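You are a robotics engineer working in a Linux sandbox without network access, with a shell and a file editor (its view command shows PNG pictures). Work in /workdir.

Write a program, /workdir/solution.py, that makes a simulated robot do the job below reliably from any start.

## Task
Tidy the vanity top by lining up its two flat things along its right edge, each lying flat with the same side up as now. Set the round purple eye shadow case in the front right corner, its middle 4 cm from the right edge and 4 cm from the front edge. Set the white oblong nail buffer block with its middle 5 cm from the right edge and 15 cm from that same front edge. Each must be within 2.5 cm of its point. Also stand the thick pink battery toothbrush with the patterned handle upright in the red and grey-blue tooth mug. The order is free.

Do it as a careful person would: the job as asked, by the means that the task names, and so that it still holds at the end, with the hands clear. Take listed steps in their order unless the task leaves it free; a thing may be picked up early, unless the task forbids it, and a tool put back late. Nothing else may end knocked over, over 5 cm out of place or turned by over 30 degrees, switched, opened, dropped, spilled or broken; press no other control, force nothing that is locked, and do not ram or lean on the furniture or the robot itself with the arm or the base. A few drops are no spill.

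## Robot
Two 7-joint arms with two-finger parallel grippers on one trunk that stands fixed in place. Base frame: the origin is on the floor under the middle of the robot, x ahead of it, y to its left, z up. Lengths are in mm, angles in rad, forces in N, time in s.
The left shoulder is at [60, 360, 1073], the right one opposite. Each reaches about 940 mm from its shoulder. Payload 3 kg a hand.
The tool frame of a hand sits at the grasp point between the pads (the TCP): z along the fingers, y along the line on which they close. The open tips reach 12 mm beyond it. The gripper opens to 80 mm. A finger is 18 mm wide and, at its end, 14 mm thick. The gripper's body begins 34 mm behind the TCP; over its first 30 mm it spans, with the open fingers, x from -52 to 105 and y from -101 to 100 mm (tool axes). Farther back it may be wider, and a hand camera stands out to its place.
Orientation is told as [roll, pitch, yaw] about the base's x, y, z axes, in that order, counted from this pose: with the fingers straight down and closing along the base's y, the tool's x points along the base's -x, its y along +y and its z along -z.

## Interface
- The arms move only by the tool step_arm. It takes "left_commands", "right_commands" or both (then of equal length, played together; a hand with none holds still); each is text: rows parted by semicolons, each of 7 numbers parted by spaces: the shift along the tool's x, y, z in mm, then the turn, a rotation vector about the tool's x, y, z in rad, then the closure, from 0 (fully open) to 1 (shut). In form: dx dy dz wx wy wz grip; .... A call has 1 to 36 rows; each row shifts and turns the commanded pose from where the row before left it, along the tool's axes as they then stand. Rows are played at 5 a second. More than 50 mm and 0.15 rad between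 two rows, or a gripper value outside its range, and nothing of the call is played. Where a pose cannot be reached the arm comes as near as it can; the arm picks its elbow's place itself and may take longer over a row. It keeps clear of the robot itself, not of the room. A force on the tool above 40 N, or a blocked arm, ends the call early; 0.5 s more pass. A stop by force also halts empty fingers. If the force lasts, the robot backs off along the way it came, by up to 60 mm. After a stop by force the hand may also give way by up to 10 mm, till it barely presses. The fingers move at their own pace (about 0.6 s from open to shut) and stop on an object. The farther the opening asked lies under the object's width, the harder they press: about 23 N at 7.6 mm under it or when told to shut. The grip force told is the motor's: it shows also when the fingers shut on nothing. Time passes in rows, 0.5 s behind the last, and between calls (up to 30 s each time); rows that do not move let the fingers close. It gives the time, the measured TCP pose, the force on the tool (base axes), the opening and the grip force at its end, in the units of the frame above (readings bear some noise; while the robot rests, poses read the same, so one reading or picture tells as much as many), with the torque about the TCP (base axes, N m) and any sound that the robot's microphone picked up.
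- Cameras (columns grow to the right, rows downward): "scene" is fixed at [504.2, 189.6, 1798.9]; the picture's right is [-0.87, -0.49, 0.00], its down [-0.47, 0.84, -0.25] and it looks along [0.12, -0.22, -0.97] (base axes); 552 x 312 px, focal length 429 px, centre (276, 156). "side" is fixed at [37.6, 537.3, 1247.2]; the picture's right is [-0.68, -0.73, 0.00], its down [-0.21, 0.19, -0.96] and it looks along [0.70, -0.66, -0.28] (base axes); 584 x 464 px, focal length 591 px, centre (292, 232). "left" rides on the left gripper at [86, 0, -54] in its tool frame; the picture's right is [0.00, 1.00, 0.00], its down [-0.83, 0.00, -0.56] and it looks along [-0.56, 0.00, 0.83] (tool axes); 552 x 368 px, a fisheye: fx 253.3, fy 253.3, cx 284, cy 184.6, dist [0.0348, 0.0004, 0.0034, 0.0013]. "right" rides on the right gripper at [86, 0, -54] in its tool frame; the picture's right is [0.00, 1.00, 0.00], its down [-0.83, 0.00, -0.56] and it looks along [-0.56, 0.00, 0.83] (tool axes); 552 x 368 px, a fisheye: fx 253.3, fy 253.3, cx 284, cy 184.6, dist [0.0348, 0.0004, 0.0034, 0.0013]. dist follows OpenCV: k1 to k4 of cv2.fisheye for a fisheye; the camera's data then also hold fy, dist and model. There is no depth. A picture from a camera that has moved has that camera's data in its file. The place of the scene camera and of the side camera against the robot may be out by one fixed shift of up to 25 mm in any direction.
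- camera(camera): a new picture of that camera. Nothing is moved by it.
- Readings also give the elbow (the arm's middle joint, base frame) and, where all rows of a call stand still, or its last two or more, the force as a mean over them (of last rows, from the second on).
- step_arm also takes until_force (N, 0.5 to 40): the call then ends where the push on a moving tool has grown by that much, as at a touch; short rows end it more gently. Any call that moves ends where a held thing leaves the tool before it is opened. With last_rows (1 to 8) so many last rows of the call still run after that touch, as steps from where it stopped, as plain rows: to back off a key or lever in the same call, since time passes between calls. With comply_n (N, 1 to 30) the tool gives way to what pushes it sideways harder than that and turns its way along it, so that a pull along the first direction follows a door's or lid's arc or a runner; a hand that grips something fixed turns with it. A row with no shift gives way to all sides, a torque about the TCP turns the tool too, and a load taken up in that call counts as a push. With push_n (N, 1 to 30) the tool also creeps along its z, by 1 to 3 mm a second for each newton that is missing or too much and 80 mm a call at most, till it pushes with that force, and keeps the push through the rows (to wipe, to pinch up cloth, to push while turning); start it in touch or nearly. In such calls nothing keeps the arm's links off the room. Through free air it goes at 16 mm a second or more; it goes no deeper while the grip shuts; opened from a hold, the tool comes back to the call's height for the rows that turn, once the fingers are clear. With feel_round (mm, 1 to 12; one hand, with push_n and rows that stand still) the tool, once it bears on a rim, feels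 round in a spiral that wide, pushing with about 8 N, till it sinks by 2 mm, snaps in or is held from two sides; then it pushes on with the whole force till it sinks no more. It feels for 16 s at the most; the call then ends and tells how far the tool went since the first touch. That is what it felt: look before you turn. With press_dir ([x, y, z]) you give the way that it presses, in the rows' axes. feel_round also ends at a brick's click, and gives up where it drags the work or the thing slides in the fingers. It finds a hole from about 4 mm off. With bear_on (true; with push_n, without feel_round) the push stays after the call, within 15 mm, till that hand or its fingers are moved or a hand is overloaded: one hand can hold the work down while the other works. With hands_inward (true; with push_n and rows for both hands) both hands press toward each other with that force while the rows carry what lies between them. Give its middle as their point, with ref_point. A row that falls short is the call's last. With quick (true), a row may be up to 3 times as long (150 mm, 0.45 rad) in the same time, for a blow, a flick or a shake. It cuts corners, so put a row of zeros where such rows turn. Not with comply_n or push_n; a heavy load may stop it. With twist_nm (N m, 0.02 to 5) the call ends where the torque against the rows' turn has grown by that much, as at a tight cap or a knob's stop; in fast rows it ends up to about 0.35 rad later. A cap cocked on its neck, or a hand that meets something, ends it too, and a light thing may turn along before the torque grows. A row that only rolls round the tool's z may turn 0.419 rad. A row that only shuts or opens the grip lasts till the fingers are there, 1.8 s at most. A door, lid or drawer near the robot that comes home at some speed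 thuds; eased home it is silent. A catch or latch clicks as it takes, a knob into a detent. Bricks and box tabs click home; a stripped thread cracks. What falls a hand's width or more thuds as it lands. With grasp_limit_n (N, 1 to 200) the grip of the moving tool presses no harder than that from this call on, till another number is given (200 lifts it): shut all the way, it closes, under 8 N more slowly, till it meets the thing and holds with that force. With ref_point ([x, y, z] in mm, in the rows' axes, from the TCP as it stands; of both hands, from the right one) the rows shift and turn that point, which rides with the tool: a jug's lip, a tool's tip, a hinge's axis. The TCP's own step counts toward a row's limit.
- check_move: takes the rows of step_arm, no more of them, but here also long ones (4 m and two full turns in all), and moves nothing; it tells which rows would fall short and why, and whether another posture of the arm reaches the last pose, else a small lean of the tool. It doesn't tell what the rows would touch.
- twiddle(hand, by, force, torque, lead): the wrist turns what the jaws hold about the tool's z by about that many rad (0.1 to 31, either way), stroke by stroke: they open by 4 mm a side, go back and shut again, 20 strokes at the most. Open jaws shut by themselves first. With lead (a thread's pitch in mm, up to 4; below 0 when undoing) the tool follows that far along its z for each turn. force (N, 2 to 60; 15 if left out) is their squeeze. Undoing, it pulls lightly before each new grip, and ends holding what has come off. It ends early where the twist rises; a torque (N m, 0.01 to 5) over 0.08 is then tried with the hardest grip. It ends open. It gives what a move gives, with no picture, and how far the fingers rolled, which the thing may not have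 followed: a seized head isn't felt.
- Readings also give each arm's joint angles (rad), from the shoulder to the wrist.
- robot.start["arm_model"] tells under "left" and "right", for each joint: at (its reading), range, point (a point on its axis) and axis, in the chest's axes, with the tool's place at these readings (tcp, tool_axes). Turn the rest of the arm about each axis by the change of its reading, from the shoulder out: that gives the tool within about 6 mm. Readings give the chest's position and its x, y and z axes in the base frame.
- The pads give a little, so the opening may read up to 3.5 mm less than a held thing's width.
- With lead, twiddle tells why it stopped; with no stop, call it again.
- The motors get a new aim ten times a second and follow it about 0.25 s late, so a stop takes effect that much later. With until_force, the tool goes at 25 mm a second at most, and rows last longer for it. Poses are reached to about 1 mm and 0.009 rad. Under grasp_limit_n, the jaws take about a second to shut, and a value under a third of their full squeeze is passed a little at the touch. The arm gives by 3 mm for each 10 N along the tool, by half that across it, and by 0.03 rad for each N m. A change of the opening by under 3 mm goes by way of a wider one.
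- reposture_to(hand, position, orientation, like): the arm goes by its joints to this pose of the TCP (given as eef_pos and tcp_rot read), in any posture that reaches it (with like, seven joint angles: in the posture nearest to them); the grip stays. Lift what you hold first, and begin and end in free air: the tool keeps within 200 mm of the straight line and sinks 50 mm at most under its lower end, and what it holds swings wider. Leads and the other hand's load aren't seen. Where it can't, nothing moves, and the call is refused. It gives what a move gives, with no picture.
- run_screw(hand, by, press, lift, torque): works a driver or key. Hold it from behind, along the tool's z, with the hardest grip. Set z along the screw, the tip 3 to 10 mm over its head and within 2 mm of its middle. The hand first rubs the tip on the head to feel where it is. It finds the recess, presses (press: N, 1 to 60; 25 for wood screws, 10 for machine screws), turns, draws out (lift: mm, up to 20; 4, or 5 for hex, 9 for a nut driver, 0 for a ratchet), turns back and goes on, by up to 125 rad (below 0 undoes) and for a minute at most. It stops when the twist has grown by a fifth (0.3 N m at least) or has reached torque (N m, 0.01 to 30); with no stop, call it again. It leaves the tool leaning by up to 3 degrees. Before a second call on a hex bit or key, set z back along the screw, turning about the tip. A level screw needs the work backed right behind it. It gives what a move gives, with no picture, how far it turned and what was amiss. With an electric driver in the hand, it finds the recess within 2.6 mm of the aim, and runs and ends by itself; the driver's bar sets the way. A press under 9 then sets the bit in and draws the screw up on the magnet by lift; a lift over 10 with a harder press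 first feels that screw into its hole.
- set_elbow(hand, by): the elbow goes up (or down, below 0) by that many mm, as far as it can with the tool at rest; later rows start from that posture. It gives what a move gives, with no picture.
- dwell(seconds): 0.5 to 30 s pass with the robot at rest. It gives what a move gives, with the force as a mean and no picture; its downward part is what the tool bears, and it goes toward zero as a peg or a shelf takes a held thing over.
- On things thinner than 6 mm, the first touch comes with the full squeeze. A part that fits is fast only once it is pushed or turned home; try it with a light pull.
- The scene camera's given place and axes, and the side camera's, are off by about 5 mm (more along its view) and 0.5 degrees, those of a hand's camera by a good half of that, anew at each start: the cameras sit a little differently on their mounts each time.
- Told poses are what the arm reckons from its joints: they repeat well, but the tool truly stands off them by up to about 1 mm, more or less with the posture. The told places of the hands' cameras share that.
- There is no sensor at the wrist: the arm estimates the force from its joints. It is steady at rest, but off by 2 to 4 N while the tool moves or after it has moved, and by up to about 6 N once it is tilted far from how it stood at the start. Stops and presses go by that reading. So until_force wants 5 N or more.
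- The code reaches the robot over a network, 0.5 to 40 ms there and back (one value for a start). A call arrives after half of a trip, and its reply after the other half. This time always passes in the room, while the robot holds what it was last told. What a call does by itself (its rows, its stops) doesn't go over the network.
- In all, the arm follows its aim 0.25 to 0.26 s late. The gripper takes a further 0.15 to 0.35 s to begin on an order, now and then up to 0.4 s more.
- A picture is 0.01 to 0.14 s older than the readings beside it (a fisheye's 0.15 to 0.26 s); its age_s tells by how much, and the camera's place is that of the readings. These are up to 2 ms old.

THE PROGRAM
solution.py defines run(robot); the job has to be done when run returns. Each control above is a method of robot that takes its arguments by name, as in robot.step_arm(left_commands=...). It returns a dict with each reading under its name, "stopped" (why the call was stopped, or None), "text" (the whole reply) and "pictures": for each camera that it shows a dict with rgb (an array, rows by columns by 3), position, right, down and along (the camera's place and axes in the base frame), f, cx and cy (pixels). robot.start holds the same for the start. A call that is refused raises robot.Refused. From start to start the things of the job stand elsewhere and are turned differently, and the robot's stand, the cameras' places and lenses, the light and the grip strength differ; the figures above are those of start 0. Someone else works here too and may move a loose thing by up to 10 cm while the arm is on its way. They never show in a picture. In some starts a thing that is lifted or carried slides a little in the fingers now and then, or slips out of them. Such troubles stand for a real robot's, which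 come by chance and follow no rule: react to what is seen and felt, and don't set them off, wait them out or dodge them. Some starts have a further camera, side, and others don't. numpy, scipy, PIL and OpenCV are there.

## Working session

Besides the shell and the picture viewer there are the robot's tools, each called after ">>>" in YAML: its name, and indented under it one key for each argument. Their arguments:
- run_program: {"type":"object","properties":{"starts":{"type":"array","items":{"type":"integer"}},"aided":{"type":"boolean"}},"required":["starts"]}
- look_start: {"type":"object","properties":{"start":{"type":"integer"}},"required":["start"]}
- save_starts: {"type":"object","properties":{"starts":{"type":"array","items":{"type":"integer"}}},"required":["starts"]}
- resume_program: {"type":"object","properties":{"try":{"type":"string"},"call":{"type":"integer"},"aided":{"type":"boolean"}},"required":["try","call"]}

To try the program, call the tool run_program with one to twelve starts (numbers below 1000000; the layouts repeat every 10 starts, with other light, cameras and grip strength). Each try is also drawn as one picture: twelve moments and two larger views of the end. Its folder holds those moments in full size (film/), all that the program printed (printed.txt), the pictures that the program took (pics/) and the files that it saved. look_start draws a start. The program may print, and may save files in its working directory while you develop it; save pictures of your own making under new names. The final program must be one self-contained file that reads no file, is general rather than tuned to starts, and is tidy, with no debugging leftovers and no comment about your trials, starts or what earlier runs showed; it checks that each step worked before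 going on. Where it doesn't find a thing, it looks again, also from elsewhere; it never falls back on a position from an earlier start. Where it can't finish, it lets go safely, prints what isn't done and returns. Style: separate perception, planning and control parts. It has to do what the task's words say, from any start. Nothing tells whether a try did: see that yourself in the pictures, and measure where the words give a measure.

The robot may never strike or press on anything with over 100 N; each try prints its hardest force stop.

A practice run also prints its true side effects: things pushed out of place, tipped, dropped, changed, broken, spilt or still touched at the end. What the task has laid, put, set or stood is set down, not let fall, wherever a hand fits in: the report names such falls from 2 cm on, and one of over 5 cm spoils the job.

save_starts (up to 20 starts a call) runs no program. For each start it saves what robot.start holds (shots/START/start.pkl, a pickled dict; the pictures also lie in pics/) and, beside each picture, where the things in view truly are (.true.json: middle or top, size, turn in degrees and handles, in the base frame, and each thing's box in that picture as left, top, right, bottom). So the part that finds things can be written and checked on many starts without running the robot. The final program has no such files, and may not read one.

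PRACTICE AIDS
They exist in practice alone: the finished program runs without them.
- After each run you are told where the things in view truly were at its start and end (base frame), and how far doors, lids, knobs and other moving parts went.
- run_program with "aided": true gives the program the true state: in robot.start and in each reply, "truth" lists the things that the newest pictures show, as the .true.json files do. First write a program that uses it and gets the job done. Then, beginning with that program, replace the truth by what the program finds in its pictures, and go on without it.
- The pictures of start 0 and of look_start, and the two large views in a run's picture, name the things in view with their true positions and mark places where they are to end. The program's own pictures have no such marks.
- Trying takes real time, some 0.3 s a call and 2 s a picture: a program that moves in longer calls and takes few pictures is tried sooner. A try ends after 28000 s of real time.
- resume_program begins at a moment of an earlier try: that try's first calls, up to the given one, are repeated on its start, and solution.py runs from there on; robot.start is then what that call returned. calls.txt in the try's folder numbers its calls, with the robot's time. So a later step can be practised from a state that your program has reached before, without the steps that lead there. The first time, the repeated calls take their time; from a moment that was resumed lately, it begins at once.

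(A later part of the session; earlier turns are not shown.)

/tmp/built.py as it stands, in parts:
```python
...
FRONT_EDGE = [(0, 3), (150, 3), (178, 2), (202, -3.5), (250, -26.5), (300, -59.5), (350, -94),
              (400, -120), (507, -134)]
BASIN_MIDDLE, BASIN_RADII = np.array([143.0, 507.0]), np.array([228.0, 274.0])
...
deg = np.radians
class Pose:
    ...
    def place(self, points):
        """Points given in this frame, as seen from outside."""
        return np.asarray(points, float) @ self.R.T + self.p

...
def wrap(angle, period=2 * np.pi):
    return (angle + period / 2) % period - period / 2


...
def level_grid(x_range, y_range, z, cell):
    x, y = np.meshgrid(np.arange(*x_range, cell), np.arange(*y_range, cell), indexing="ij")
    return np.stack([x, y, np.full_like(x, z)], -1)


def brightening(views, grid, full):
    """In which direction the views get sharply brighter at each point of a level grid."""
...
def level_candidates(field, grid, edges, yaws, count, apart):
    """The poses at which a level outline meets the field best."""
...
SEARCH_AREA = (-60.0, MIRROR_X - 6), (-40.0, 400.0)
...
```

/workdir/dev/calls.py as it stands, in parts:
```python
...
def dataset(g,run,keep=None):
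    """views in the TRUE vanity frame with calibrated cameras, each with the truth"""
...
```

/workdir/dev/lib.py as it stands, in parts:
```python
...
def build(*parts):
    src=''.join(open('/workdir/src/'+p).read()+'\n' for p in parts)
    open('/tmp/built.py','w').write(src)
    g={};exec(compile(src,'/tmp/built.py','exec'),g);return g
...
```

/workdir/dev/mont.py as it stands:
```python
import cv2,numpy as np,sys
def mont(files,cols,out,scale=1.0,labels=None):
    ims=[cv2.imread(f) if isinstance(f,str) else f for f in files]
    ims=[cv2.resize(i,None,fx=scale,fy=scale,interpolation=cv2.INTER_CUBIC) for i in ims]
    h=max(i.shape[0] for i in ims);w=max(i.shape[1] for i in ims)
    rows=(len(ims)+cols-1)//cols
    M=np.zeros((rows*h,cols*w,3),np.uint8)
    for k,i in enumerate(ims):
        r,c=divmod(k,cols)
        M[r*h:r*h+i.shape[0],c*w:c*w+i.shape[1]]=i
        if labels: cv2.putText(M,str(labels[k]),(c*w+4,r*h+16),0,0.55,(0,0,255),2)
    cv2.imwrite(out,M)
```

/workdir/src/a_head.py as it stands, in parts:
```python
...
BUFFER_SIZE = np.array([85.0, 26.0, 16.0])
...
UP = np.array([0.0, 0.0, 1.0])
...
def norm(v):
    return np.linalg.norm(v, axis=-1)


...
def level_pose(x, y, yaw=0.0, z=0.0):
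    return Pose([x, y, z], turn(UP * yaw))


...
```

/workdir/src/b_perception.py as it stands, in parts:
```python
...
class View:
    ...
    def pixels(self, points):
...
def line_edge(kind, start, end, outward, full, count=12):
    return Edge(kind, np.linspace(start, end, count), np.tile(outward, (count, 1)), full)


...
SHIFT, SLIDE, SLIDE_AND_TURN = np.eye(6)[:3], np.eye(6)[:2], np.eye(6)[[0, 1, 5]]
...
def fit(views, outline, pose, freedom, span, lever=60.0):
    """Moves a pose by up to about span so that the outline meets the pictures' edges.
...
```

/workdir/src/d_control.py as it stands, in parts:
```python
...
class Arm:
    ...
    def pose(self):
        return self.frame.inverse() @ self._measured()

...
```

>>> run_program:
  starts: [20,21,23,24,25,26,27,28,29,32]
  aided: true

```text
start 20: the program ran to its end; ended at 34 s after 43 calls; force stops 0; side effects: none; picture: runs/013_start20/film.png
truly, at the start (base frame, mm): nail buffer middle [577.0, 76.0, 838.0], turned -90.0 degrees; vanity right top top [650.0, 0.0, 830.0], turned -90.0 degrees; eye shadow case middle [638.0, 37.0, 835.0], turned -12.0 degrees; battery toothbrush middle [856.0, 157.0, 919.0], turned -90.0 degrees; tooth mug middle [839.0, 78.0, 893.0], turned -90.0 degrees; lotion bottle pump middle [717.0, -326.0, 993.0], slid to -0.0 (shut 0.0, open 13.0); lotion bottle pump middle [816.0, -318.0, 1033.0], slid to -0.0 (shut 0.0, open 13.0); deodorant can cap middle [674.0, -448.0, 961.0], turned -80.0 degrees; washbasin tap lever middle [827.0, 398.0, 937.0], turned to -0.0 degrees (shut 0.0, open 28.0); mouth rinse bottle flip lid middle [804.0, -41.0, 1000.0], turned to -0.0 degrees (shut 0.0, open 150.0); toothbrush middle [756.0, 9.0, 938.0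], turned 153.0 degrees; toothbrush middle [760.0, -41.0, 938.0], turned -141.0 degrees; toothbrush middle [752.0, -24.0, 938.0], turned -165.0 degrees; toothbrush middle [773.0, -53.0, 938.0], turned -122.0 degrees; toothbrush middle [751.0, -7.0, 938.0], turned 175.0 degrees; deodorant can cap middle [668.0, -362.0, 856.0], turned -90.0 degrees
truly, at the end (base frame, mm): nail buffer middle [577.0, 76.0, 838.0], turned -90.0 degrees; vanity right top top [650.0, 0.0, 830.0], turned -90.0 degrees; eye shadow case middle [638.0, 37.0, 835.0], turned -12.0 degrees; battery toothbrush middle [856.0, 157.0, 919.0], turned -90.0 degrees; tooth mug middle [839.0, 78.0, 893.0], turned -90.0 degrees; eye shadow case lid middle [638.0, 37.0, 843.0], turned to -0.0 degrees (shut 0.0, open 125.0); toothbrush middle [756.0, 9.0, 938.0], turned 153.0 degrees; toothbrush middle [751.0, -7.0, 938.0], turned 175.0 degrees; toothbrush middle [752.0, -24.0, 938.0], turned -165.0 degrees; toothbrush middle [760.0, -41.0, 938.0], turned -141.0 degrees; toothpaste tube middle [786.0, 17.0, 920.0], turned -15.0 degrees; toothbrush middle [773.0, -53.0, 938.0], turned -122.0 degrees; toothbrush stand middle [798.0, -13.0, 885.0], turned -90.0 degrees; hair grip middle [806.0, 91.0, 836.0], turned -105.0 degrees; mouth rinse bottle middle [804.0, -41.0, 917.0], turned -90.0 degrees; toothbrush middle [822.0, 28.0, 938.0], turned 60.0 degrees
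truly, parts that move: lotion bottle pump slides from 0 (shut) to 13 (open) mm: -0 at the start, -0 to -0 on the way, -0 at the end; washbasin tap lever turns from 0 (shut) to 28 (open) degrees: -0 at the start, -0 to -0 on the way, -0 at the end; mouth rinse bottle flip lid turns from 0 (shut) to 150 (open) degrees: -0 at the start, -0 to -0 on the way, -0 at the end; eye shadow case lid turns from 0 (shut) to 125 (open) degrees: -0 at the start, -0 to -0 on the way, -0 at the end; hand lotion bottle pump slides from 0 (shut) to 13 (open) mm: -0 at the start, -0 to -0 on the way, -0 at the end

start 21: the program ran to its end; ended at 32 s after 41 calls; force stops 0; side effects: none; picture: runs/013_start21/film.png
truly, at the start (base frame, mm): nail buffer middle [555.0, -122.0, 838.0], turned -90.0 degrees; vanity right top top [600.0, -50.0, 830.0], turned -90.0 degrees; eye shadow case middle [612.0, 34.0, 835.0], turned -83.0 degrees; battery toothbrush middle [806.0, 107.0, 919.0], turned -90.0 degrees; tooth mug middle [789.0, 28.0, 893.0], turned -90.0 degrees; lotion bottle pump middle [667.0, -376.0, 993.0], slid to -0.0 (shut 0.0, open 13.0); lotion bottle pump middle [766.0, -368.0, 1033.0], slid to -0.0 (shut 0.0, open 13.0); deodorant can cap middle [624.0, -498.0, 961.0], turned -80.0 degrees; hairspray can cap middle [722.0, -500.0, 951.0], turned -90.0 degrees; toothbrush middle [706.0, -41.0, 938.0], turned 153.0 degrees; toothbrush middle [701.0, -57.0, 938.0], turned 175.0 degrees; mouth rinse bottle flip lid middle [754.0, -91.0, 1000.0], turned to -0.0 degrees (shut 0.0, open 150.0); dry shampoo can cap middle [778.0, -555.0, 991.0], turned -90.0 degrees; toothbrush middle [702.0, -74.0, 938.0], turned -165.0 degrees; eye shadow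 case lid middle [612.0, 34.0, 843.0], turned to -0.0 degrees (shut 0.0, open 125.0); toothbrush middle [772.0, -22.0, 938.0], turned 60.0 degrees
truly, at the end (base frame, mm): nail buffer middle [555.0, -122.0, 838.0], turned -90.0 degrees; vanity right top top [600.0, -50.0, 830.0], turned -90.0 degrees; eye shadow case middle [612.0, 34.0, 835.0], turned -83.0 degrees; battery toothbrush middle [806.0, 107.0, 919.0], turned -90.0 degrees; tooth mug middle [789.0, 28.0, 893.0], turned -90.0 degrees; toothbrush middle [702.0, -74.0, 938.0], turned -165.0 degrees; toothbrush middle [710.0, -91.0, 938.0], turned -141.0 degrees; toothbrush middle [701.0, -57.0, 938.0], turned 175.0 degrees; toothbrush middle [723.0, -103.0, 938.0], turned -122.0 degrees; toothbrush middle [706.0, -41.0, 938.0], turned 153.0 degrees; eye shadow case lid middle [612.0, 34.0, 843.0], turned to -0.0 degrees (shut 0.0, open 125.0); mouth rinse bottle middle [754.0, -91.0, 917.0], turned -90.0 degrees; toothpaste tube middle [736.0, -33.0, 920.0], turned -15.0 degrees; toothbrush stand middle [748.0, -63.0, 885.0], turned -90.0 degrees; mouth rinse bottle flip lid middle [754.0, -91.0, 1000.0], turned to -0.0 degrees (shut 0.0, open 150.0); toothpaste tube middle [780.0, -57.0, 938.0], turned -85.0 degrees
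truly, parts that move: lotion bottle pump slides from 0 (shut) to 13 (open) mm: -0 at the start, -0 to -0 on the way, -0 at the end; mouth rinse bottle flip lid turns from 0 (shut) to 150 (open) degrees: -0 at the start, -0 to -0 on the way, -0 at the end; eye shadow case lid turns from 0 (shut) to 125 (open) degrees: -0 at the start, -0 to -0 on the way, -0 at the end

start 23: the program ran to its end; ended at 33 s after 41 calls; force stops 0; side effects: none; picture: runs/013_start23/film.png
truly, at the start (base frame, mm): nail buffer middle [519.0, -43.0, 838.0], turned -90.0 degrees; vanity right top top [600.0, -50.0, 830.0], turned -90.0 degrees; eye shadow case middle [640.0, 10.0, 835.0], turned -90.0 degrees; battery toothbrush middle [806.0, 107.0, 919.0], turned -90.0 degrees; tooth mug middle [789.0, 28.0, 893.0], turned -90.0 degrees; lotion bottle pump middle [667.0, -376.0, 993.0], slid to -0.0 (shut 0.0, open 13.0); lotion bottle pump middle [766.0, -368.0, 1033.0], slid to -0.0 (shut 0.0, open 13.0); deodorant can cap middle [624.0, -498.0, 961.0], turned -80.0 degrees; hairspray can cap middle [722.0, -500.0, 951.0], turned -90.0 degrees; toothbrush middle [706.0, -41.0, 938.0], turned 153.0 degrees; dry shampoo can cap middle [778.0, -555.0, 991.0], turned -90.0 degrees; sun spray bottle cap middle [618.0, -588.0, 946.0], turned -90.0 degrees; deodorant can cap middle [618.0, -412.0, 856.0], turned -90.0 degrees; toothbrush middle [701.0, -57.0, 938.0], turned 175.0 degrees; mouth rinse bottle flip lid middle [754.0, -91.0, 1000.0], turned to -0.0 degrees (shut 0.0, open 150.0); mousse can cap middle [784.0, -488.0, 931.0], turned -90.0 degrees
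truly, at the end (base frame, mm): nail buffer middle [519.0, -43.0, 838.0], turned -90.0 degrees; vanity right top top [600.0, -50.0, 830.0], turned -90.0 degrees; eye shadow case middle [640.0, 10.0, 835.0], turned -90.0 degrees; battery toothbrush middle [806.0, 107.0, 919.0], turned -90.0 degrees; tooth mug middle [789.0, 28.0, 893.0], turned -90.0 degrees; eye shadow case lid middle [640.0, 10.0, 843.0], turned to -0.0 degrees (shut 0.0, open 125.0); toothbrush middle [701.0, -57.0, 938.0], turned 175.0 degrees; toothbrush middle [702.0, -74.0, 938.0], turned -165.0 degrees; toothbrush middle [706.0, -41.0, 938.0], turned 153.0 degrees; toothbrush middle [710.0, -91.0, 938.0], turned -141.0 degrees; toothbrush middle [723.0, -103.0, 938.0], turned -122.0 degrees; toothpaste tube middle [736.0, -33.0, 920.0], turned -15.0 degrees; mouth rinse bottle middle [754.0, -91.0, 917.0], turned -90.0 degrees; toothbrush stand middle [748.0, -63.0, 885.0], turned -90.0 degrees; mouth rinse bottle flip lid middle [754.0, -91.0, 1000.0], turned to -0.0 degrees (shut 0.0, open 150.0); toothbrush middle [772.0, -22.0, 938.0], turned 60.0 degrees
truly, parts that move: lotion bottle pump slides from 0 (shut) to 13 (open) mm: -0 at the start, -0 to -0 on the way, -0 at the end; mouth rinse bottle flip lid turns from 0 (shut) to 150 (open) degrees: -0 at the start, -0 to -0 on the way, -0 at the end; eye shadow case lid turns from 0 (shut) to 125 (open) degrees: -0 at the start, -0 to -0 on the way, -0 at the end

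start 24: the program ran to its end; ended at 31 s after 41 calls; force stops 0; side effects: none; picture: runs/013_start24/film.png
truly, at the start (base frame, mm): nail buffer middle [592.0, -40.0, 838.0], turned -90.0 degrees; vanity right top top [650.0, -100.0, 830.0], turned -90.0 degrees; eye shadow case middle [679.0, -65.0, 835.0], turned -17.0 degrees; battery toothbrush middle [856.0, 57.0, 919.0], turned -90.0 degrees; tooth mug middle [839.0, -22.0, 893.0], turned -90.0 degrees; lotion bottle pump middle [717.0, -426.0, 993.0], slid to -0.0 (shut 0.0, open 13.0); lotion bottle pump middle [816.0, -418.0, 1033.0], slid to -0.0 (shut 0.0, open 13.0); deodorant can cap middle [674.0, -548.0, 961.0], turned -80.0 degrees; washbasin tap lever middle [827.0, 298.0, 937.0], turned to -0.0 degrees (shut 0.0, open 28.0); mouth rinse bottle flip lid middle [804.0, -141.0, 1000.0], turned to -0.0 degrees (shut 0.0, open 150.0); deodorant can cap middle [668.0, -462.0, 856.0], turned -90.0 degrees; toothbrush middle [760.0, -141.0, 938.0], turned -141.0 degrees; toothbrush middle [773.0, -153.0, 938.0], turned -122.0 degrees; toothbrush middle [752.0, -124.0, 938.0], turned -165.0 degrees; hairspray can cap middle [772.0, -550.0, 951.0], turned -90.0 degrees; toothbrush middle [751.0, -107.0, 938.0], turned 175.0 degrees
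truly, at the end (base frame, mm): nail buffer middle [592.0, -40.0, 838.0], turned -90.0 degrees; vanity right top top [650.0, -100.0, 830.0], turned -90.0 degrees; eye shadow case middle [679.0, -65.0, 835.0], turned -17.0 degrees; battery toothbrush middle [856.0, 57.0, 919.0], turned -90.0 degrees; tooth mug middle [839.0, -22.0, 893.0], turned -90.0 degrees; eye shadow case lid middle [679.0, -65.0, 843.0], turned to -0.0 degrees (shut 0.0, open 125.0); toothbrush middle [751.0, -107.0, 938.0], turned 175.0 degrees; toothbrush middle [756.0, -91.0, 938.0], turned 153.0 degrees; toothbrush middle [752.0, -124.0, 938.0], turned -165.0 degrees; toothbrush middle [760.0, -141.0, 938.0], turned -141.0 degrees; toothpaste tube middle [786.0, -83.0, 920.0], turned -15.0 degrees; toothbrush middle [773.0, -153.0, 938.0], turned -122.0 degrees; toothbrush stand middle [798.0, -113.0, 885.0], turned -90.0 degrees; mouth rinse bottle middle [804.0, -141.0, 917.0], turned -90.0 degrees; toothbrush middle [822.0, -72.0, 938.0], turned 60.0 degrees; hair grip middle [806.0, -9.0, 836.0], turned -105.0 degrees
truly, parts that move: lotion bottle pump slides from 0 (shut) to 13 (open) mm: -0 at the start, -0 to -0 on the way, -0 at the end; washbasin tap lever turns from 0 (shut) to 28 (open) degrees: -0 at the start, -0 to -0 on the way, -0 at the end; mouth rinse bottle flip lid turns from 0 (shut) to 150 (open) degrees: -0 at the start, -0 to -0 on the way, -0 at the end; eye shadow case lid turns from 0 (shut) to 125 (open) degrees: -0 at the start, -0 to -0 on the way, -0 at the end

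start 25: the program ran to its end; ended at 31 s after 41 calls; force stops 0; side effects: none; picture: runs/013_start25/film.png
truly, at the start (base frame, mm): nail buffer middle [402.0, 59.0, 838.0], turned -90.0 degrees; vanity right top top [500.0, -50.0, 830.0], turned -90.0 degrees; eye shadow case middle [506.0, 41.0, 835.0], turned 95.0 degrees; battery toothbrush middle [706.0, 107.0, 919.0], turned -90.0 degrees; tooth mug middle [689.0, 28.0, 893.0], turned -90.0 degrees; lotion bottle pump middle [666.0, -368.0, 1033.0], slid to -0.0 (shut 0.0, open 13.0); mouth rinse bottle flip lid middle [654.0, -91.0, 1000.0], turned to -0.0 degrees (shut 0.0, open 150.0); lotion bottle pump middle [567.0, -376.0, 993.0], slid to -0.0 (shut 0.0, open 13.0); washbasin tap lever middle [677.0, 348.0, 937.0], turned to -0.0 degrees (shut 0.0, open 28.0); toothbrush middle [623.0, -103.0, 938.0], turned -122.0 degrees; toothbrush middle [610.0, -91.0, 938.0], turned -141.0 degrees; toothbrush middle [602.0, -74.0, 938.0], turned -165.0 degrees; toothbrush middle [688.0, -88.0, 938.0], turned -33.0 degrees; toothbrush middle [601.0, -58.0, 938.0], turned 175.0 degrees; toothbrush middle [606.0, -41.0, 938.0], turned 153.0 degrees; toothbrush middle [672.0, -22.0, 938.0], turned 60.0 degrees
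truly, at the end (base frame, mm): nail buffer middle [402.0, 59.0, 838.0], turned -90.0 degrees; vanity right top top [500.0, -50.0, 830.0], turned -90.0 degrees; eye shadow case middle [506.0, 41.0, 835.0], turned 95.0 degrees; battery toothbrush middle [706.0, 107.0, 919.0], turned -90.0 degrees; tooth mug middle [689.0, 28.0, 893.0], turned -90.0 degrees; eye shadow case lid middle [506.0, 41.0, 843.0], turned to -0.0 degrees (shut 0.0, open 125.0); toothbrush middle [606.0, -41.0, 938.0], turned 153.0 degrees; toothbrush middle [601.0, -58.0, 938.0], turned 175.0 degrees; toothbrush middle [602.0, -74.0, 938.0], turned -165.0 degrees; toothpaste tube middle [636.0, -33.0, 920.0], turned -15.0 degrees; toothbrush middle [610.0, -91.0, 938.0], turned -141.0 degrees; toothbrush middle [623.0, -103.0, 938.0], turned -122.0 degrees; hair grip middle [656.0, 41.0, 836.0], turned -105.0 degrees; toothbrush stand middle [648.0, -63.0, 885.0], turned -90.0 degrees; toothbrush middle [672.0, -22.0, 938.0], turned 60.0 degrees; mouth rinse bottle middle [654.0, -91.0, 917.0], turned -90.0 degrees
truly, parts that move: lotion bottle pump slides from 0 (shut) to 13 (open) mm: -0 at the start, -0 to -0 on the way, -0 at the end; mouth rinse bottle flip lid turns from 0 (shut) to 150 (open) degrees: -0 at the start, -0 to -0 on the way, -0 at the end; washbasin tap lever turns from 0 (shut) to 28 (open) degrees: -0 at the start, -0 to -0 on the way, -0 at the end; eye shadow case lid turns from 0 (shut) to 125 (open) degrees: -0 at the start, -0 to -0 on the way, -0 at the end

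start 26: the program ran to its end; ended at 34 s after 43 calls; force stops 0; side effects: none; picture: runs/013_start26/film.png
truly, at the start (base frame, mm): nail buffer middle [460.0, -6.0, 838.0], turned -90.0 degrees; vanity right top top [550.0, 0.0, 830.0], turned -90.0 degrees; eye shadow case middle [549.0, 95.0, 835.0], turned -109.0 degrees; battery toothbrush middle [756.0, 157.0, 919.0], turned -90.0 degrees; tooth mug middle [739.0, 78.0, 893.0], turned -90.0 degrees; lotion bottle pump middle [617.0, -326.0, 993.0], slid to -0.0 (shut 0.0, open 13.0); lotion bottle pump middle [716.0, -318.0, 1033.0], slid to -0.0 (shut 0.0, open 13.0); deodorant can cap middle [574.0, -448.0, 961.0], turned -80.0 degrees; hairspray can cap middle [672.0, -450.0, 951.0], turned -90.0 degrees; mouth rinse bottle flip lid middle [704.0, -41.0, 1000.0], turned to -0.0 degrees (shut 0.0, open 150.0); dry shampoo can cap middle [728.0, -505.0, 991.0], turned -90.0 degrees; toothbrush middle [673.0, -53.0, 938.0], turned -122.0 degrees; toothbrush middle [660.0, -41.0, 938.0], turned -141.0 degrees; mousse can cap middle [734.0, -438.0, 931.0], turned -90.0 degrees; deodorant can cap middle [568.0, -362.0, 856.0], turned -90.0 degrees; lotion bottle middle [624.0, -328.0, 866.0], turned -105.0 degrees
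truly, at the end (base frame, mm): nail buffer middle [460.0, -6.0, 838.0], turned -90.0 degrees; vanity right top top [550.0, 0.0, 830.0], turned -90.0 degrees; eye shadow case middle [549.0, 95.0, 835.0], turned -109.0 degrees; battery toothbrush middle [756.0, 157.0, 919.0], turned -90.0 degrees; tooth mug middle [739.0, 78.0, 893.0], turned -90.0 degrees; eye shadow case lid middle [549.0, 95.0, 843.0], turned to -0.0 degrees (shut 0.0, open 125.0); toothbrush middle [651.0, -7.0, 938.0], turned 175.0 degrees; toothbrush middle [652.0, -24.0, 938.0], turned -165.0 degrees; toothbrush middle [656.0, 9.0, 938.0], turned 153.0 degrees; toothbrush middle [660.0, -41.0, 938.0], turned -141.0 degrees; toothbrush middle [673.0, -53.0, 938.0], turned -122.0 degrees; toothpaste tube middle [686.0, 17.0, 920.0], turned -15.0 degrees; mouth rinse bottle middle [704.0, -41.0, 917.0], turned -90.0 degrees; toothbrush stand middle [698.0, -13.0, 885.0], turned -90.0 degrees; mouth rinse bottle flip lid middle [704.0, -41.0, 1000.0], turned to -0.0 degrees (shut 0.0, open 150.0); toothbrush middle [722.0, 28.0, 938.0], turned 60.0 degrees
truly, parts that move: lotion bottle pump slides from 0 (shut) to 13 (open) mm: -0 at the start, -0 to -0 on the way, -0 at the end; mouth rinse bottle flip lid turns from 0 (shut) to 150 (open) degrees: -0 at the start, -0 to -0 on the way, -0 at the end; eye shadow case lid turns from 0 (shut) to 125 (open) degrees: -0 at the start, -0 to -0 on the way, -0 at the end; washbasin tap lever turns from 0 (shut) to 28 (open) degrees: -0 at the start, -0 to -0 on the way, -0 at the end; hand lotion bottle pump slides from 0 (shut) to 13 (open) mm: -0 at the start, -0 to -0 on the way, -0 at the end

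start 27: the program ran to its end; ended at 31 s after 41 calls; force stops 0; side effects: none; picture: runs/013_start27/film.png
truly, at the start (base frame, mm): nail buffer middle [377.0, 488.0, 838.0], turned -45.0 degrees; vanity right top top [459.0, 531.0, 830.0], turned -45.0 degrees; eye shadow case middle [439.0, 650.0, 835.0], turned 130.0 degrees; battery toothbrush middle [494.0, 787.0, 919.0], turned -45.0 degrees; tooth mug middle [538.0, 719.0, 893.0], turned -45.0 degrees; toothbrush middle [536.0, 597.0, 938.0], turned -140.0 degrees; toothbrush middle [528.0, 612.0, 938.0], turned -161.0 degrees; mouth rinse bottle flip lid middle [598.0, 611.0, 1000.0], turned to -0.0 degrees (shut 0.0, open 150.0); toothbrush middle [549.0, 585.0, 938.0], turned -120.0 degrees; toothbrush middle [566.0, 579.0, 938.0], turned -96.0 degrees; toothbrush middle [583.0, 580.0, 938.0], turned -77.0 degrees; toothbrush middle [561.0, 672.0, 938.0], turned 105.0 degrees; toothpaste tube middle [544.0, 639.0, 920.0], turned 30.0 degrees
truly, at the end (base frame, mm): nail buffer middle [377.0, 488.0, 838.0], turned -45.0 degrees; vanity right top top [459.0, 531.0, 830.0], turned -45.0 degrees; eye shadow case middle [439.0, 650.0, 835.0], turned 130.0 degrees; battery toothbrush middle [494.0, 787.0, 919.0], turned -45.0 degrees; tooth mug middle [538.0, 719.0, 893.0], turned -45.0 degrees; eye shadow case lid middle [439.0, 650.0, 843.0], turned to -0.0 degrees (shut 0.0, open 125.0); toothbrush middle [536.0, 597.0, 938.0], turned -140.0 degrees; toothbrush middle [528.0, 612.0, 938.0], turned -161.0 degrees; toothbrush middle [549.0, 585.0, 938.0], turned -120.0 degrees; toothbrush middle [566.0, 579.0, 938.0], turned -96.0 degrees; toothpaste tube middle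 [544.0, 639.0, 920.0], turned 30.0 degrees; toothbrush middle [583.0, 580.0, 938.0], turned -77.0 degrees; toothbrush stand middle [573.0, 626.0, 885.0], turned -45.0 degrees; mouth rinse bottle middle [598.0, 611.0, 917.0], turned -45.0 degrees; hair grip middle [505.0, 706.0, 836.0], turned -60.0 degrees; toothbrush middle [561.0, 672.0, 938.0], turned 105.0 degrees
truly, parts that move: mouth rinse bottle flip lid turns from 0 (shut) to 150 (open) degrees: -0 at the start, -0 to -0 on the way, -0 at the end; eye shadow case lid turns from 0 (shut) to 125 (open) degrees: -0 at the start, -0 to -0 on the way, -0 at the end; lotion bottle pump slides from 0 (shut) to 13 (open) mm: -0 at the start, -0 to -0 on the way, -0 at the end

start 28: the program ran to its end; ended at 32 s after 41 calls; force stops 0; side effects: none; picture: runs/013_start28/film.png
truly, at the start (base frame, mm): nail buffer middle [638.0, -80.0, 838.0], turned -90.0 degrees; vanity right top top [700.0, -50.0, 830.0], turned -90.0 degrees; eye shadow case middle [740.0, 10.0, 835.0], turned -90.0 degrees; battery toothbrush middle [906.0, 107.0, 919.0], turned -90.0 degrees; tooth mug middle [889.0, 28.0, 893.0], turned -90.0 degrees; lotion bottle pump middle [767.0, -376.0, 993.0], slid to -0.0 (shut 0.0, open 13.0); toothbrush middle [802.0, -75.0, 938.0], turned -165.0 degrees; toothbrush middle [810.0, -92.0, 938.0], turned -141.0 degrees; toothbrush middle [801.0, -58.0, 938.0], turned 175.0 degrees; mouth rinse bottle flip lid middle [854.0, -91.0, 1000.0], turned to -0.0 degrees (shut 0.0, open 150.0); toothbrush middle [823.0, -103.0, 938.0], turned -122.0 degrees; toothbrush middle [806.0, -41.0, 938.0], turned 153.0 degrees; lotion bottle pump middle [866.0, -368.0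, 1033.0], slid to -0.0 (shut 0.0, open 13.0); deodorant can cap middle [724.0, -498.0, 961.0], turned -80.0 degrees; mouth rinse bottle middle [854.0, -91.0, 917.0], turned -90.0 degrees; deodorant can cap middle [718.0, -412.0, 856.0], turned -90.0 degrees
truly, at the end (base frame, mm): nail buffer middle [638.0, -80.0, 838.0], turned -90.0 degrees; vanity right top top [700.0, -50.0, 830.0], turned -90.0 degrees; eye shadow case middle [740.0, 10.0, 835.0], turned -90.0 degrees; battery toothbrush middle [906.0, 107.0, 919.0], turned -90.0 degrees; tooth mug middle [889.0, 28.0, 893.0], turned -90.0 degrees; toothbrush middle [802.0, -75.0, 938.0], turned -165.0 degrees; eye shadow case lid middle [740.0, 10.0, 843.0], turned to -0.0 degrees (shut 0.0, open 125.0); toothbrush middle [801.0, -58.0, 938.0], turned 175.0 degrees; toothbrush middle [810.0, -92.0, 938.0], turned -141.0 degrees; toothbrush middle [806.0, -41.0, 938.0], turned 153.0 degrees; toothbrush middle [823.0, -103.0, 938.0], turned -122.0 degrees; toothpaste tube middle [836.0, -33.0, 920.0], turned -15.0 degrees; mouth rinse bottle middle [854.0, -91.0, 917.0], turned -90.0 degrees; toothbrush stand middle [848.0, -63.0, 885.0], turned -90.0 degrees; mouth rinse bottle flip lid middle [854.0, -91.0, 1000.0], turned to -0.0 degrees (shut 0.0, open 150.0); toothpaste tube middle [880.0, -57.0, 938.0], turned -85.0 degrees
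truly, parts that move: lotion bottle pump slides from 0 (shut) to 13 (open) mm: -0 at the start, -0 to -0 on the way, -0 at the end; mouth rinse bottle flip lid turns from 0 (shut) to 150 (open) degrees: -0 at the start, -0 to -0 on the way, -0 at the end; eye shadow case lid turns from 0 (shut) to 125 (open) degrees: -0 at the start, -0 to -0 on the way, -0 at the end

start 29: the program ran to its end; ended at 32 s after 41 calls; force stops 0; side effects: none; picture: runs/013_start29/film.png
truly, at the start (base frame, mm): nail buffer middle [497.0, -64.0, 838.0], turned -90.0 degrees; vanity right top top [600.0, -50.0, 830.0], turned -90.0 degrees; eye shadow case middle [574.0, 1.0, 835.0], turned -118.0 degrees; battery toothbrush middle [806.0, 107.0, 919.0], turned -90.0 degrees; tooth mug middle [789.0, 28.0, 893.0], turned -90.0 degrees; lotion bottle pump middle [667.0, -376.0, 993.0], slid to -0.0 (shut 0.0, open 13.0); lotion bottle pump middle [766.0, -368.0, 1033.0], slid to -0.0 (shut 0.0, open 13.0); deodorant can cap middle [624.0, -498.0, 961.0], turned -80.0 degrees; mouth rinse bottle flip lid middle [754.0, -91.0, 1000.0], turned to -0.0 degrees (shut 0.0, open 150.0); hairspray can cap middle [722.0, -500.0, 951.0], turned -90.0 degrees; toothbrush middle [723.0, -103.0, 938.0], turned -122.0 degrees; toothbrush middle [710.0, -91.0, 938.0], turned -141.0 degrees; toothbrush middle [702.0, -74.0, 938.0], turned -165.0 degrees; deodorant can cap middle [618.0, -412.0, 856.0], turned -90.0 degrees; lotion bottle middle [674.0, -378.0, 866.0], turned -105.0 degrees; toothbrush middle [701.0, -57.0, 938.0], turned 175.0 degrees
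truly, at the end (base frame, mm): nail buffer middle [497.0, -64.0, 838.0], turned -90.0 degrees; vanity right top top [600.0, -50.0, 830.0], turned -90.0 degrees; eye shadow case middle [574.0, 1.0, 835.0], turned -118.0 degrees; battery toothbrush middle [806.0, 107.0, 919.0], turned -90.0 degrees; tooth mug middle [789.0, 28.0, 893.0], turned -90.0 degrees; eye shadow case lid middle [574.0, 1.0, 843.0], turned to -0.0 degrees (shut 0.0, open 125.0); toothbrush middle [702.0, -74.0, 938.0], turned -165.0 degrees; toothbrush middle [701.0, -57.0, 938.0], turned 175.0 degrees; toothbrush middle [706.0, -41.0, 938.0], turned 153.0 degrees; toothbrush middle [710.0, -91.0, 938.0], turned -141.0 degrees; toothbrush middle [723.0, -103.0, 938.0], turned -122.0 degrees; toothpaste tube middle [736.0, -33.0, 920.0], turned -15.0 degrees; mouth rinse bottle middle [754.0, -91.0, 917.0], turned -90.0 degrees; toothbrush stand middle [748.0, -63.0, 885.0], turned -90.0 degrees; mouth rinse bottle flip lid middle [754.0, -91.0, 1000.0], turned to -0.0 degrees (shut 0.0, open 150.0); toothpaste tube middle [780.0, -57.0, 938.0], turned -85.0 degrees
truly, parts that move: lotion bottle pump slides from 0 (shut) to 13 (open) mm: -0 at the start, -0 to -0 on the way, -0 at the end; mouth rinse bottle flip lid turns from 0 (shut) to 150 (open) degrees: -0 at the start, -0 to -0 on the way, -0 at the end; eye shadow case lid turns from 0 (shut) to 125 (open) degrees: -0 at the start, -0 to -0 on the way, -0 at the end

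start 32: the program ran to its end; ended at 35 s after 43 calls; force stops 0; side effects: none; picture: runs/013_start32/film.png
truly, at the start (base frame, mm): nail buffer middle [537.0, 71.0, 838.0], turned -90.0 degrees; vanity right top top [600.0, 0.0, 830.0], turned -90.0 degrees; eye shadow case middle [619.0, 79.0, 835.0], turned -70.0 degrees; battery toothbrush middle [806.0, 157.0, 919.0], turned -90.0 degrees; tooth mug middle [789.0, 78.0, 893.0], turned -90.0 degrees; lotion bottle pump middle [667.0, -326.0, 993.0], slid to -0.0 (shut 0.0, open 13.0); lotion bottle pump middle [766.0, -318.0, 1033.0], slid to -0.0 (shut 0.0, open 13.0); mouth rinse bottle flip lid middle [754.0, -41.0, 1000.0], turned to -0.0 degrees (shut 0.0, open 150.0); deodorant can cap middle [624.0, -448.0, 961.0], turned -80.0 degrees; toothbrush middle [710.0, -41.0, 938.0], turned -141.0 degrees; toothbrush middle [723.0, -53.0, 938.0], turned -122.0 degrees; toothbrush middle [702.0, -24.0, 938.0], turned -165.0 degrees; washbasin tap lever middle [777.0, 398.0, 937.0], turned to -0.0 degrees (shut 0.0, open 28.0); toothbrush middle [701.0, -8.0, 938.0], turned 175.0 degrees; toothbrush middle [706.0, 9.0, 938.0], turned 153.0 degrees; deodorant can cap middle [618.0, -362.0, 856.0], turned -90.0 degrees
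truly, at the end (base frame, mm): nail buffer middle [537.0, 71.0, 838.0], turned -90.0 degrees; vanity right top top [600.0, 0.0, 830.0], turned -90.0 degrees; eye shadow case middle [619.0, 79.0, 835.0], turned -70.0 degrees; battery toothbrush middle [806.0, 157.0, 919.0], turned -90.0 degrees; tooth mug middle [789.0, 78.0, 893.0], turned -90.0 degrees; eye shadow case lid middle [619.0, 79.0, 843.0], turned to -0.0 degrees (shut 0.0, open 125.0); toothbrush middle [706.0, 9.0, 938.0], turned 153.0 degrees; toothbrush middle [701.0, -8.0, 938.0], turned 175.0 degrees; toothbrush middle [702.0, -24.0, 938.0], turned -165.0 degrees; toothbrush middle [710.0, -41.0, 938.0], turned -141.0 degrees; toothpaste tube middle [736.0, 17.0, 920.0], turned -15.0 degrees; toothbrush middle [723.0, -53.0, 938.0], turned -122.0 degrees; toothbrush stand middle [748.0, -13.0, 885.0], turned -90.0 degrees; hair grip middle [756.0, 91.0, 836.0], turned -105.0 degrees; mouth rinse bottle middle [754.0, -41.0, 917.0], turned -90.0 degrees; toothbrush middle [772.0, 28.0, 938.0], turned 60.0 degrees
truly, parts that move: lotion bottle pump slides from 0 (shut) to 13 (open) mm: -0 at the start, -0 to -0 on the way, -0 at the end; mouth rinse bottle flip lid turns from 0 (shut) to 150 (open) degrees: -0 at the start, -0 to -0 on the way, -0 at the end; washbasin tap lever turns from 0 (shut) to 28 (open) degrees: -0 at the start, -0 to -0 on the way, -0 at the end; eye shadow case lid turns from 0 (shut) to 125 (open) degrees: -0 at the start, -0 to -0 on the way, -0 at the end; hand lotion bottle pump slides from 0 (shut) to 13 (open) mm: -0 at the start, -0 to -0 on the way, -0 at the end
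```

```bash
cd /workdir; cat >> dev/calls.py <<'E'
R13=['013_start%d'%s for s in (20,21,23,24,25,26,27,28,29,32)]
E
python - <<'E'
import sys,cv2; sys.path.insert(0,'/workdir/dev')
from calls import *
g=build('a_head.py','b_perception.py');Pose=g['Pose']
ims=[];lab=[]
for run in R13[::2]+R13[5:6]:
    D=dataset(g,run,('survey','flat'))
    print(run,len(D))
    for k,l in enumerate(D):
        if k==3: continue
        c,y,_=l['T']['buffer']
        u=l['view'].pixels(c);im=cv2.resize(l['pic']['rgb'][...,::-1].copy(),None,fx=1.25,fy=1.25,interpolation=cv2.INTER_CUBIC)
        ims.append(cv2.getRectSubPix(im,(200,200),tuple(map(float,u*1.25))))
        lab.append(f"{run[-2:]} {k}")
mont(ims,10,'pics/v3.png',labels=lab)
E
```

```text
013_start20 11
013_start23 11
013_start25 11
013_start27 11
013_start29 11
013_start26 11
```

View /workdir/pics/v3.png

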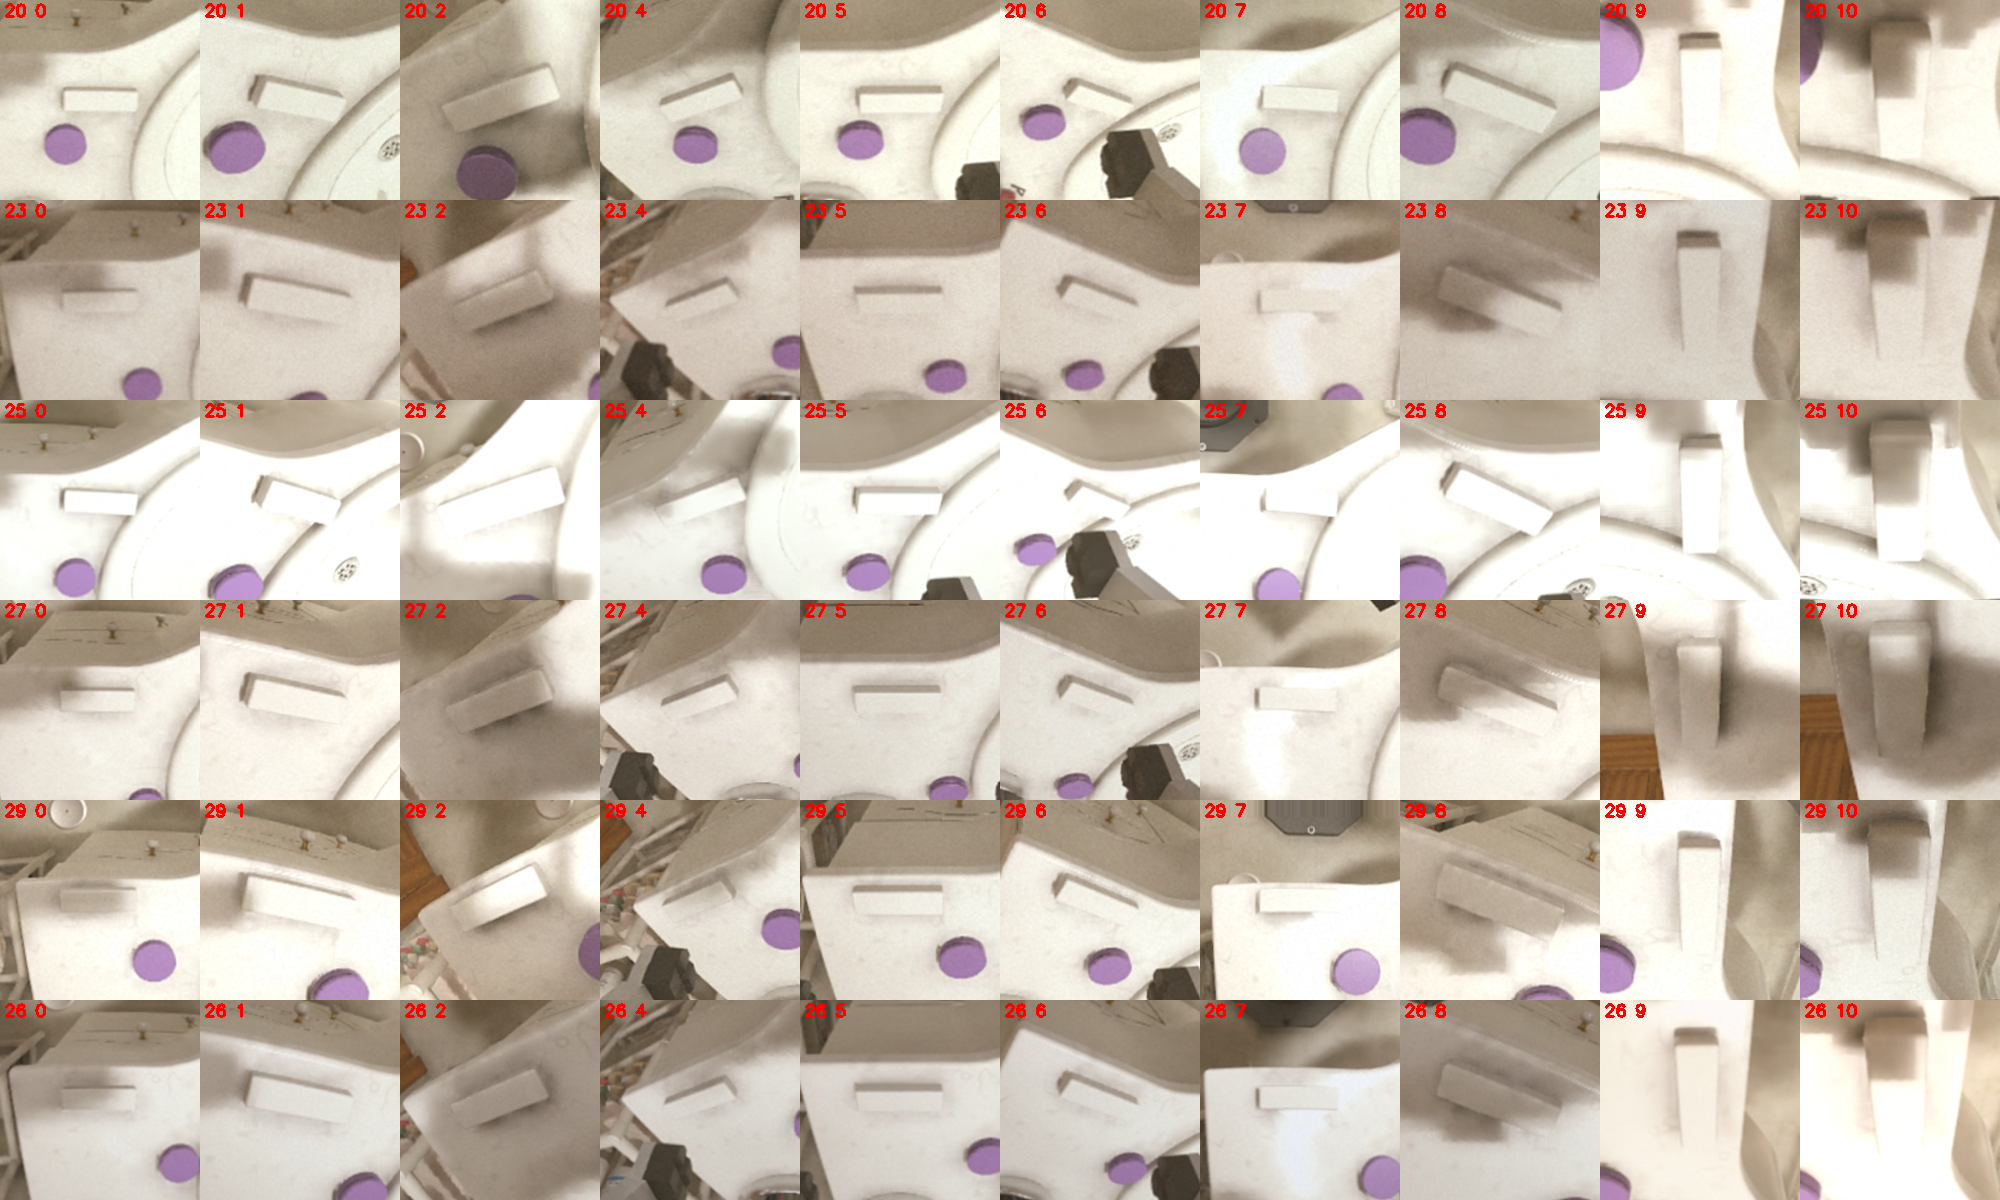

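```bash
cd /workdir; cat > /tmp/exp1.py <<'E'
import sys,cv2,time; sys.path.insert(0,'/workdir/dev')
from calls import *
g=build('a_head.py','b_perception.py');globals().update({k:v for k,v in g.items() if not k.startswith('__')})
np.set_printoptions(precision=2)
def wire(eye,full=0.12,faint=0.04):
    half=BUFFER_SIZE/(2,2,1);edges=[]
    for axis,side in itertools.product((0,1),(-1,1)):
        out,along=np.eye(3)[axis]*side,np.eye(3)[1-axis]*(half[1-axis]-3)
        foot=out*half;top=foot+UP*half[2];n=(8,24)[axis]
        band=0 if eye is None else (eye-foot)@out/norm(eye)
        if band>0.15:
            edges+=[line_edge('light',top-along,top+along,out,full,n),line_edge('light',foot-along,foot+along,-out,full,n)]
        else: edges.append(line_edge('light',top-along,top+along,out,faint,n//2))
    return edges
DS={run:dataset(g,run,('survey','flat')) for run in R13}
if __name__=='__main__':
  for run,D in DS.items():
    c,y,_=D[0]['T']['buffer'];b=level_pose(*c[:2],y);s=run[-2:]
    for k in (0,1,4,5,6,9,10):
        m=fit([D[k]['view']],wire,b,SLIDE_AND_TURN,8.)
        s+=f" |{k}: {m.pose.p[0]-c[0]:4.1f} {m.pose.p[1]-c[1]:4.1f} {m.score:.2f}"
    print(s)
E
python /tmp/exp1.py
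```

```text
20 |0: -1.4  0.5 0.97 |1: -1.0 -0.8 0.90 |4: -1.6  1.2 0.86 |5: -1.1  1.6 0.90 |6: -1.6 -1.5 0.90 |9: -0.4 -1.8 0.75 |10: -0.1 -1.9 0.56
21 |0:  0.6 -0.3 0.87 |1:  0.5 -1.7 0.80 |4:  0.5 -1.5 0.81 |5:  1.1 -3.4 0.86 |6:  0.5 -2.6 0.76 |9:  0.5  1.4 0.45 |10: -0.9 -0.3 0.40
23 |0: -0.1  1.1 0.69 |1: -0.9 -1.6 0.78 |4:  0.9 -0.1 0.78 |5: -0.3  0.4 0.68 |6: -0.5 -0.3 0.73 |9: -0.1 -1.4 0.65 |10:  0.6 -1.8 0.40
24 |0: -0.6 -1.6 0.89 |1: -1.0 -2.2 0.83 |4: -1.9  0.0 0.81 |5: -2.3 -0.9 0.84 |6: -0.1 -2.2 0.84 |9:  0.6 -1.6 0.81 |10: -2.0 -1.2 0.58
25 |0:  0.9  0.4 0.93 |1:  0.9 -0.2 0.85 |4: -0.7 -4.0 0.66 |5:  0.6 -0.8 0.83 |6:  1.4 -0.4 0.84 |9: -0.2 -0.6 0.79 |10: -2.1 -1.2 0.63
26 |0: -2.8 -1.2 0.59 |1: -2.1 -1.4 0.78 |4: -2.4 -0.0 0.75 |5: -3.9  0.5 0.77 |6: -2.9 -3.0 0.77 |9:  1.3 -3.0 0.59 |10: -2.0 -2.4 0.38
27 |0: -2.4 -2.6 0.80 |1: -0.5 -6.5 0.78 |4: -1.6 -1.5 0.80 |5: -0.9 -1.1 0.73 |6: -0.6 -3.9 0.76 |9: -0.1  0.9 0.75 |10:  0.7  1.1 0.65
28 |0:  0.2 -1.0 0.76 |1: -0.7 -0.7 0.75 |4: -0.8 -1.9 0.84 |5: -0.6 -0.7 0.69 |6:  0.4 -2.4 0.66 |9: -1.1 -1.1 0.60 |10: -0.0 -1.5 0.49
29 |0: -3.0  1.8 0.42 |1:  0.7  0.0 0.83 |4: -4.0 -1.3 0.58 |5: -1.0 -1.5 0.83 |6:  1.1 -2.8 0.77 |9: -2.3 -0.2 0.81 |10: -2.1 -2.2 0.78
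32 |0: -2.3 -0.5 0.94 |1: -2.6 -1.5 0.85 |4: -1.8  1.0 0.87 |5: -1.5  0.8 0.80 |6: -2.6 -1.6 0.89 |9: -0.4 -0.4 0.73 |10: -2.2 -1.0 0.59
```

```bash
cd /workdir; cat > /tmp/exp2.py <<'E'
exec(open('/tmp/exp1.py').read().split("if __name__")[0])
def on_top(p):
    ends=p.place([[-30,0,0],[0,0,0],[30,0,0]])[:,:2]
    return (norm((ends-BASIN_MIDDLE)/BASIN_RADII)>1).all() and (norm(ends-[279,96])>62).all() and p.p[1]>0 and p.p[0]>np.interp(p.p[1],*np.array(FRONT_EDGE).T)
def cands(views,n=14):
    grid=level_grid(*SEARCH_AREA,16.,1.5)
    return [p for p in level_candidates(brightening(views,grid,0.02),grid,wire(None),deg(np.arange(0,180,4.)),60,9.) if on_top(p)][:n]
def rate(views,p):
    m=fit(views,wire,p,SLIDE_AND_TURN,12.)
    each=[fit([v],wire,m.pose,SLIDE_AND_TURN,3.) for v in views]
    return m.pose,m.score,np.average([e.score for e in each],weights=[e.seen+1e-6 for e in each]),m.seen
for ks in ((5,1,4),(5,1,4,0)):
  print(ks)
  for run,D in DS.items():
    c,y,_=D[0]['T']['buffer'];views=[D[k]['view'] for k in ks];t=time.time()
    R=[rate(views,p) for p in cands(views)]
    ok=[i for i,r in enumerate(R) if norm((r[0].p-c)[:2])<6];no=[r for r in R if norm((r[0].p-c)[:2])>=10]
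    b=max(no,key=lambda r:r[2]);tr=R[ok[0]] if ok else None
    print(run[-2:],ok,tr and ((tr[0].p-c)[:2],np.degrees(wrap(tr[0].yaw-y,np.pi)).round(1),np.array(tr[1:])),'rival',b[0].p[:2].round(),np.degrees(b[0].yaw).round(),np.array(b[1:]),round(time.time()-t,1))
E
python /tmp/exp2.py
```

```text
(5, 1, 4)
20 [0] (array([-1.28, -0.46]), 0.0, array([0.85, 0.89, 1.  ])) rival [292.  16.] -2.0 [0.29 0.41 1.  ] 3.8
21 [0] (array([ 0.8 , -1.93]), -0.0, array([0.83, 0.83, 0.81])) rival [299.  15.] -1.0 [0.35 0.43 1.  ] 3.9
23 [0] (array([-0.26, -1.13]), 0.7, array([0.72, 0.75, 1.  ])) rival [299.  15.] 1.0 [0.3 0.5 1. ] 4.0
24 [0] (array([-1.44, -1.9 ]), -0.1, array([0.8 , 0.83, 1.  ])) rival [ 69. 182.] 90.0 [0.6  0.63 1.  ] 4.0
25 [0] (array([ 0.52, -1.37]), -0.1, array([0.75, 0.78, 1.  ])) rival [298.  12.] 4.0 [0.35 0.51 1.  ] 4.0
26 [0] (array([-2.36, -0.74]), 0.1, array([0.74, 0.76, 1.  ])) rival [318. 211.] 59.0 [0.5  0.51 1.  ] 4.1
27 [0] (array([-0.69, -3.6 ]), 0.9, array([0.72, 0.77, 1.  ])) rival [292.  12.] -2.0 [0.35 0.53 1.  ] 4.1
28 [0] (array([-0.59, -0.97]), 0.0, array([0.76, 0.76, 0.97])) rival [297. 208.] 125.0 [0.41 0.43 0.94] 3.1
29 [2] (array([ 0.06, -1.22]), -0.3, array([0.63, 0.73, 1.  ])) rival [296.  11.] -5.0 [0.36 0.49 1.  ] 2.8
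32 [0] (array([-2.15, -1.04]), 0.3, array([0.79, 0.84, 1.  ])) rival [323. 212.] 58.0 [0.51 0.53 1.  ] 2.9
(5, 1, 4, 0)
20 [0] (array([-1.24, -0.47]), 0.0, array([0.88, 0.91, 1.  ])) rival [292.  16.] 179.0 [0.28 0.4  1.  ] 4.2
21 [0] (array([ 0.62, -1.18]), 0.1, array([0.83, 0.84, 0.86])) rival [300.  11.] 171.0 [0.4  0.47 1.  ] 4.0
23 [0] (array([-0.29, -0.81]), 0.3, array([0.7 , 0.73, 1.  ])) rival [299. 212.] 125.0 [0.37 0.4  0.95] 4.9
24 [0] (array([-1.26, -1.89]), -0.3, array([0.81, 0.84, 1.  ])) rival [294.  14.] 179.0 [0.32 0.45 1.  ] 5.1
25 [0] (array([ 0.55, -1.37]), -0.1, array([0.76, 0.82, 1.  ])) rival [300.  10.] 170.0 [0.34 0.41 1.  ] 5.3
26 [0] (array([-2.55, -0.74]), -0.0, array([0.71, 0.72, 1.  ])) rival [280. 223.] 128.0 [0.35 0.37 0.91] 5.4
27 [0] (array([-0.97, -3.38]), 0.7, array([0.72, 0.77, 1.  ])) rival [ 38. 160.] 90.0 [0.49 0.53 1.  ] 5.4
28 [0] (array([-0.57, -0.97]), -0.1, array([0.75, 0.76, 0.98])) rival [66. 58.] 91.0 [0.56 0.58 0.94] 4.0
29 [] None rival [299.  11.] -2.0 [0.3  0.43 1.  ] 4.6
32 [0] (array([-2.17, -0.85]), -0.0, array([0.82, 0.86, 1.  ])) rival [298.  12.] 177.0 [0.26 0.43 1.  ] 4.8
```

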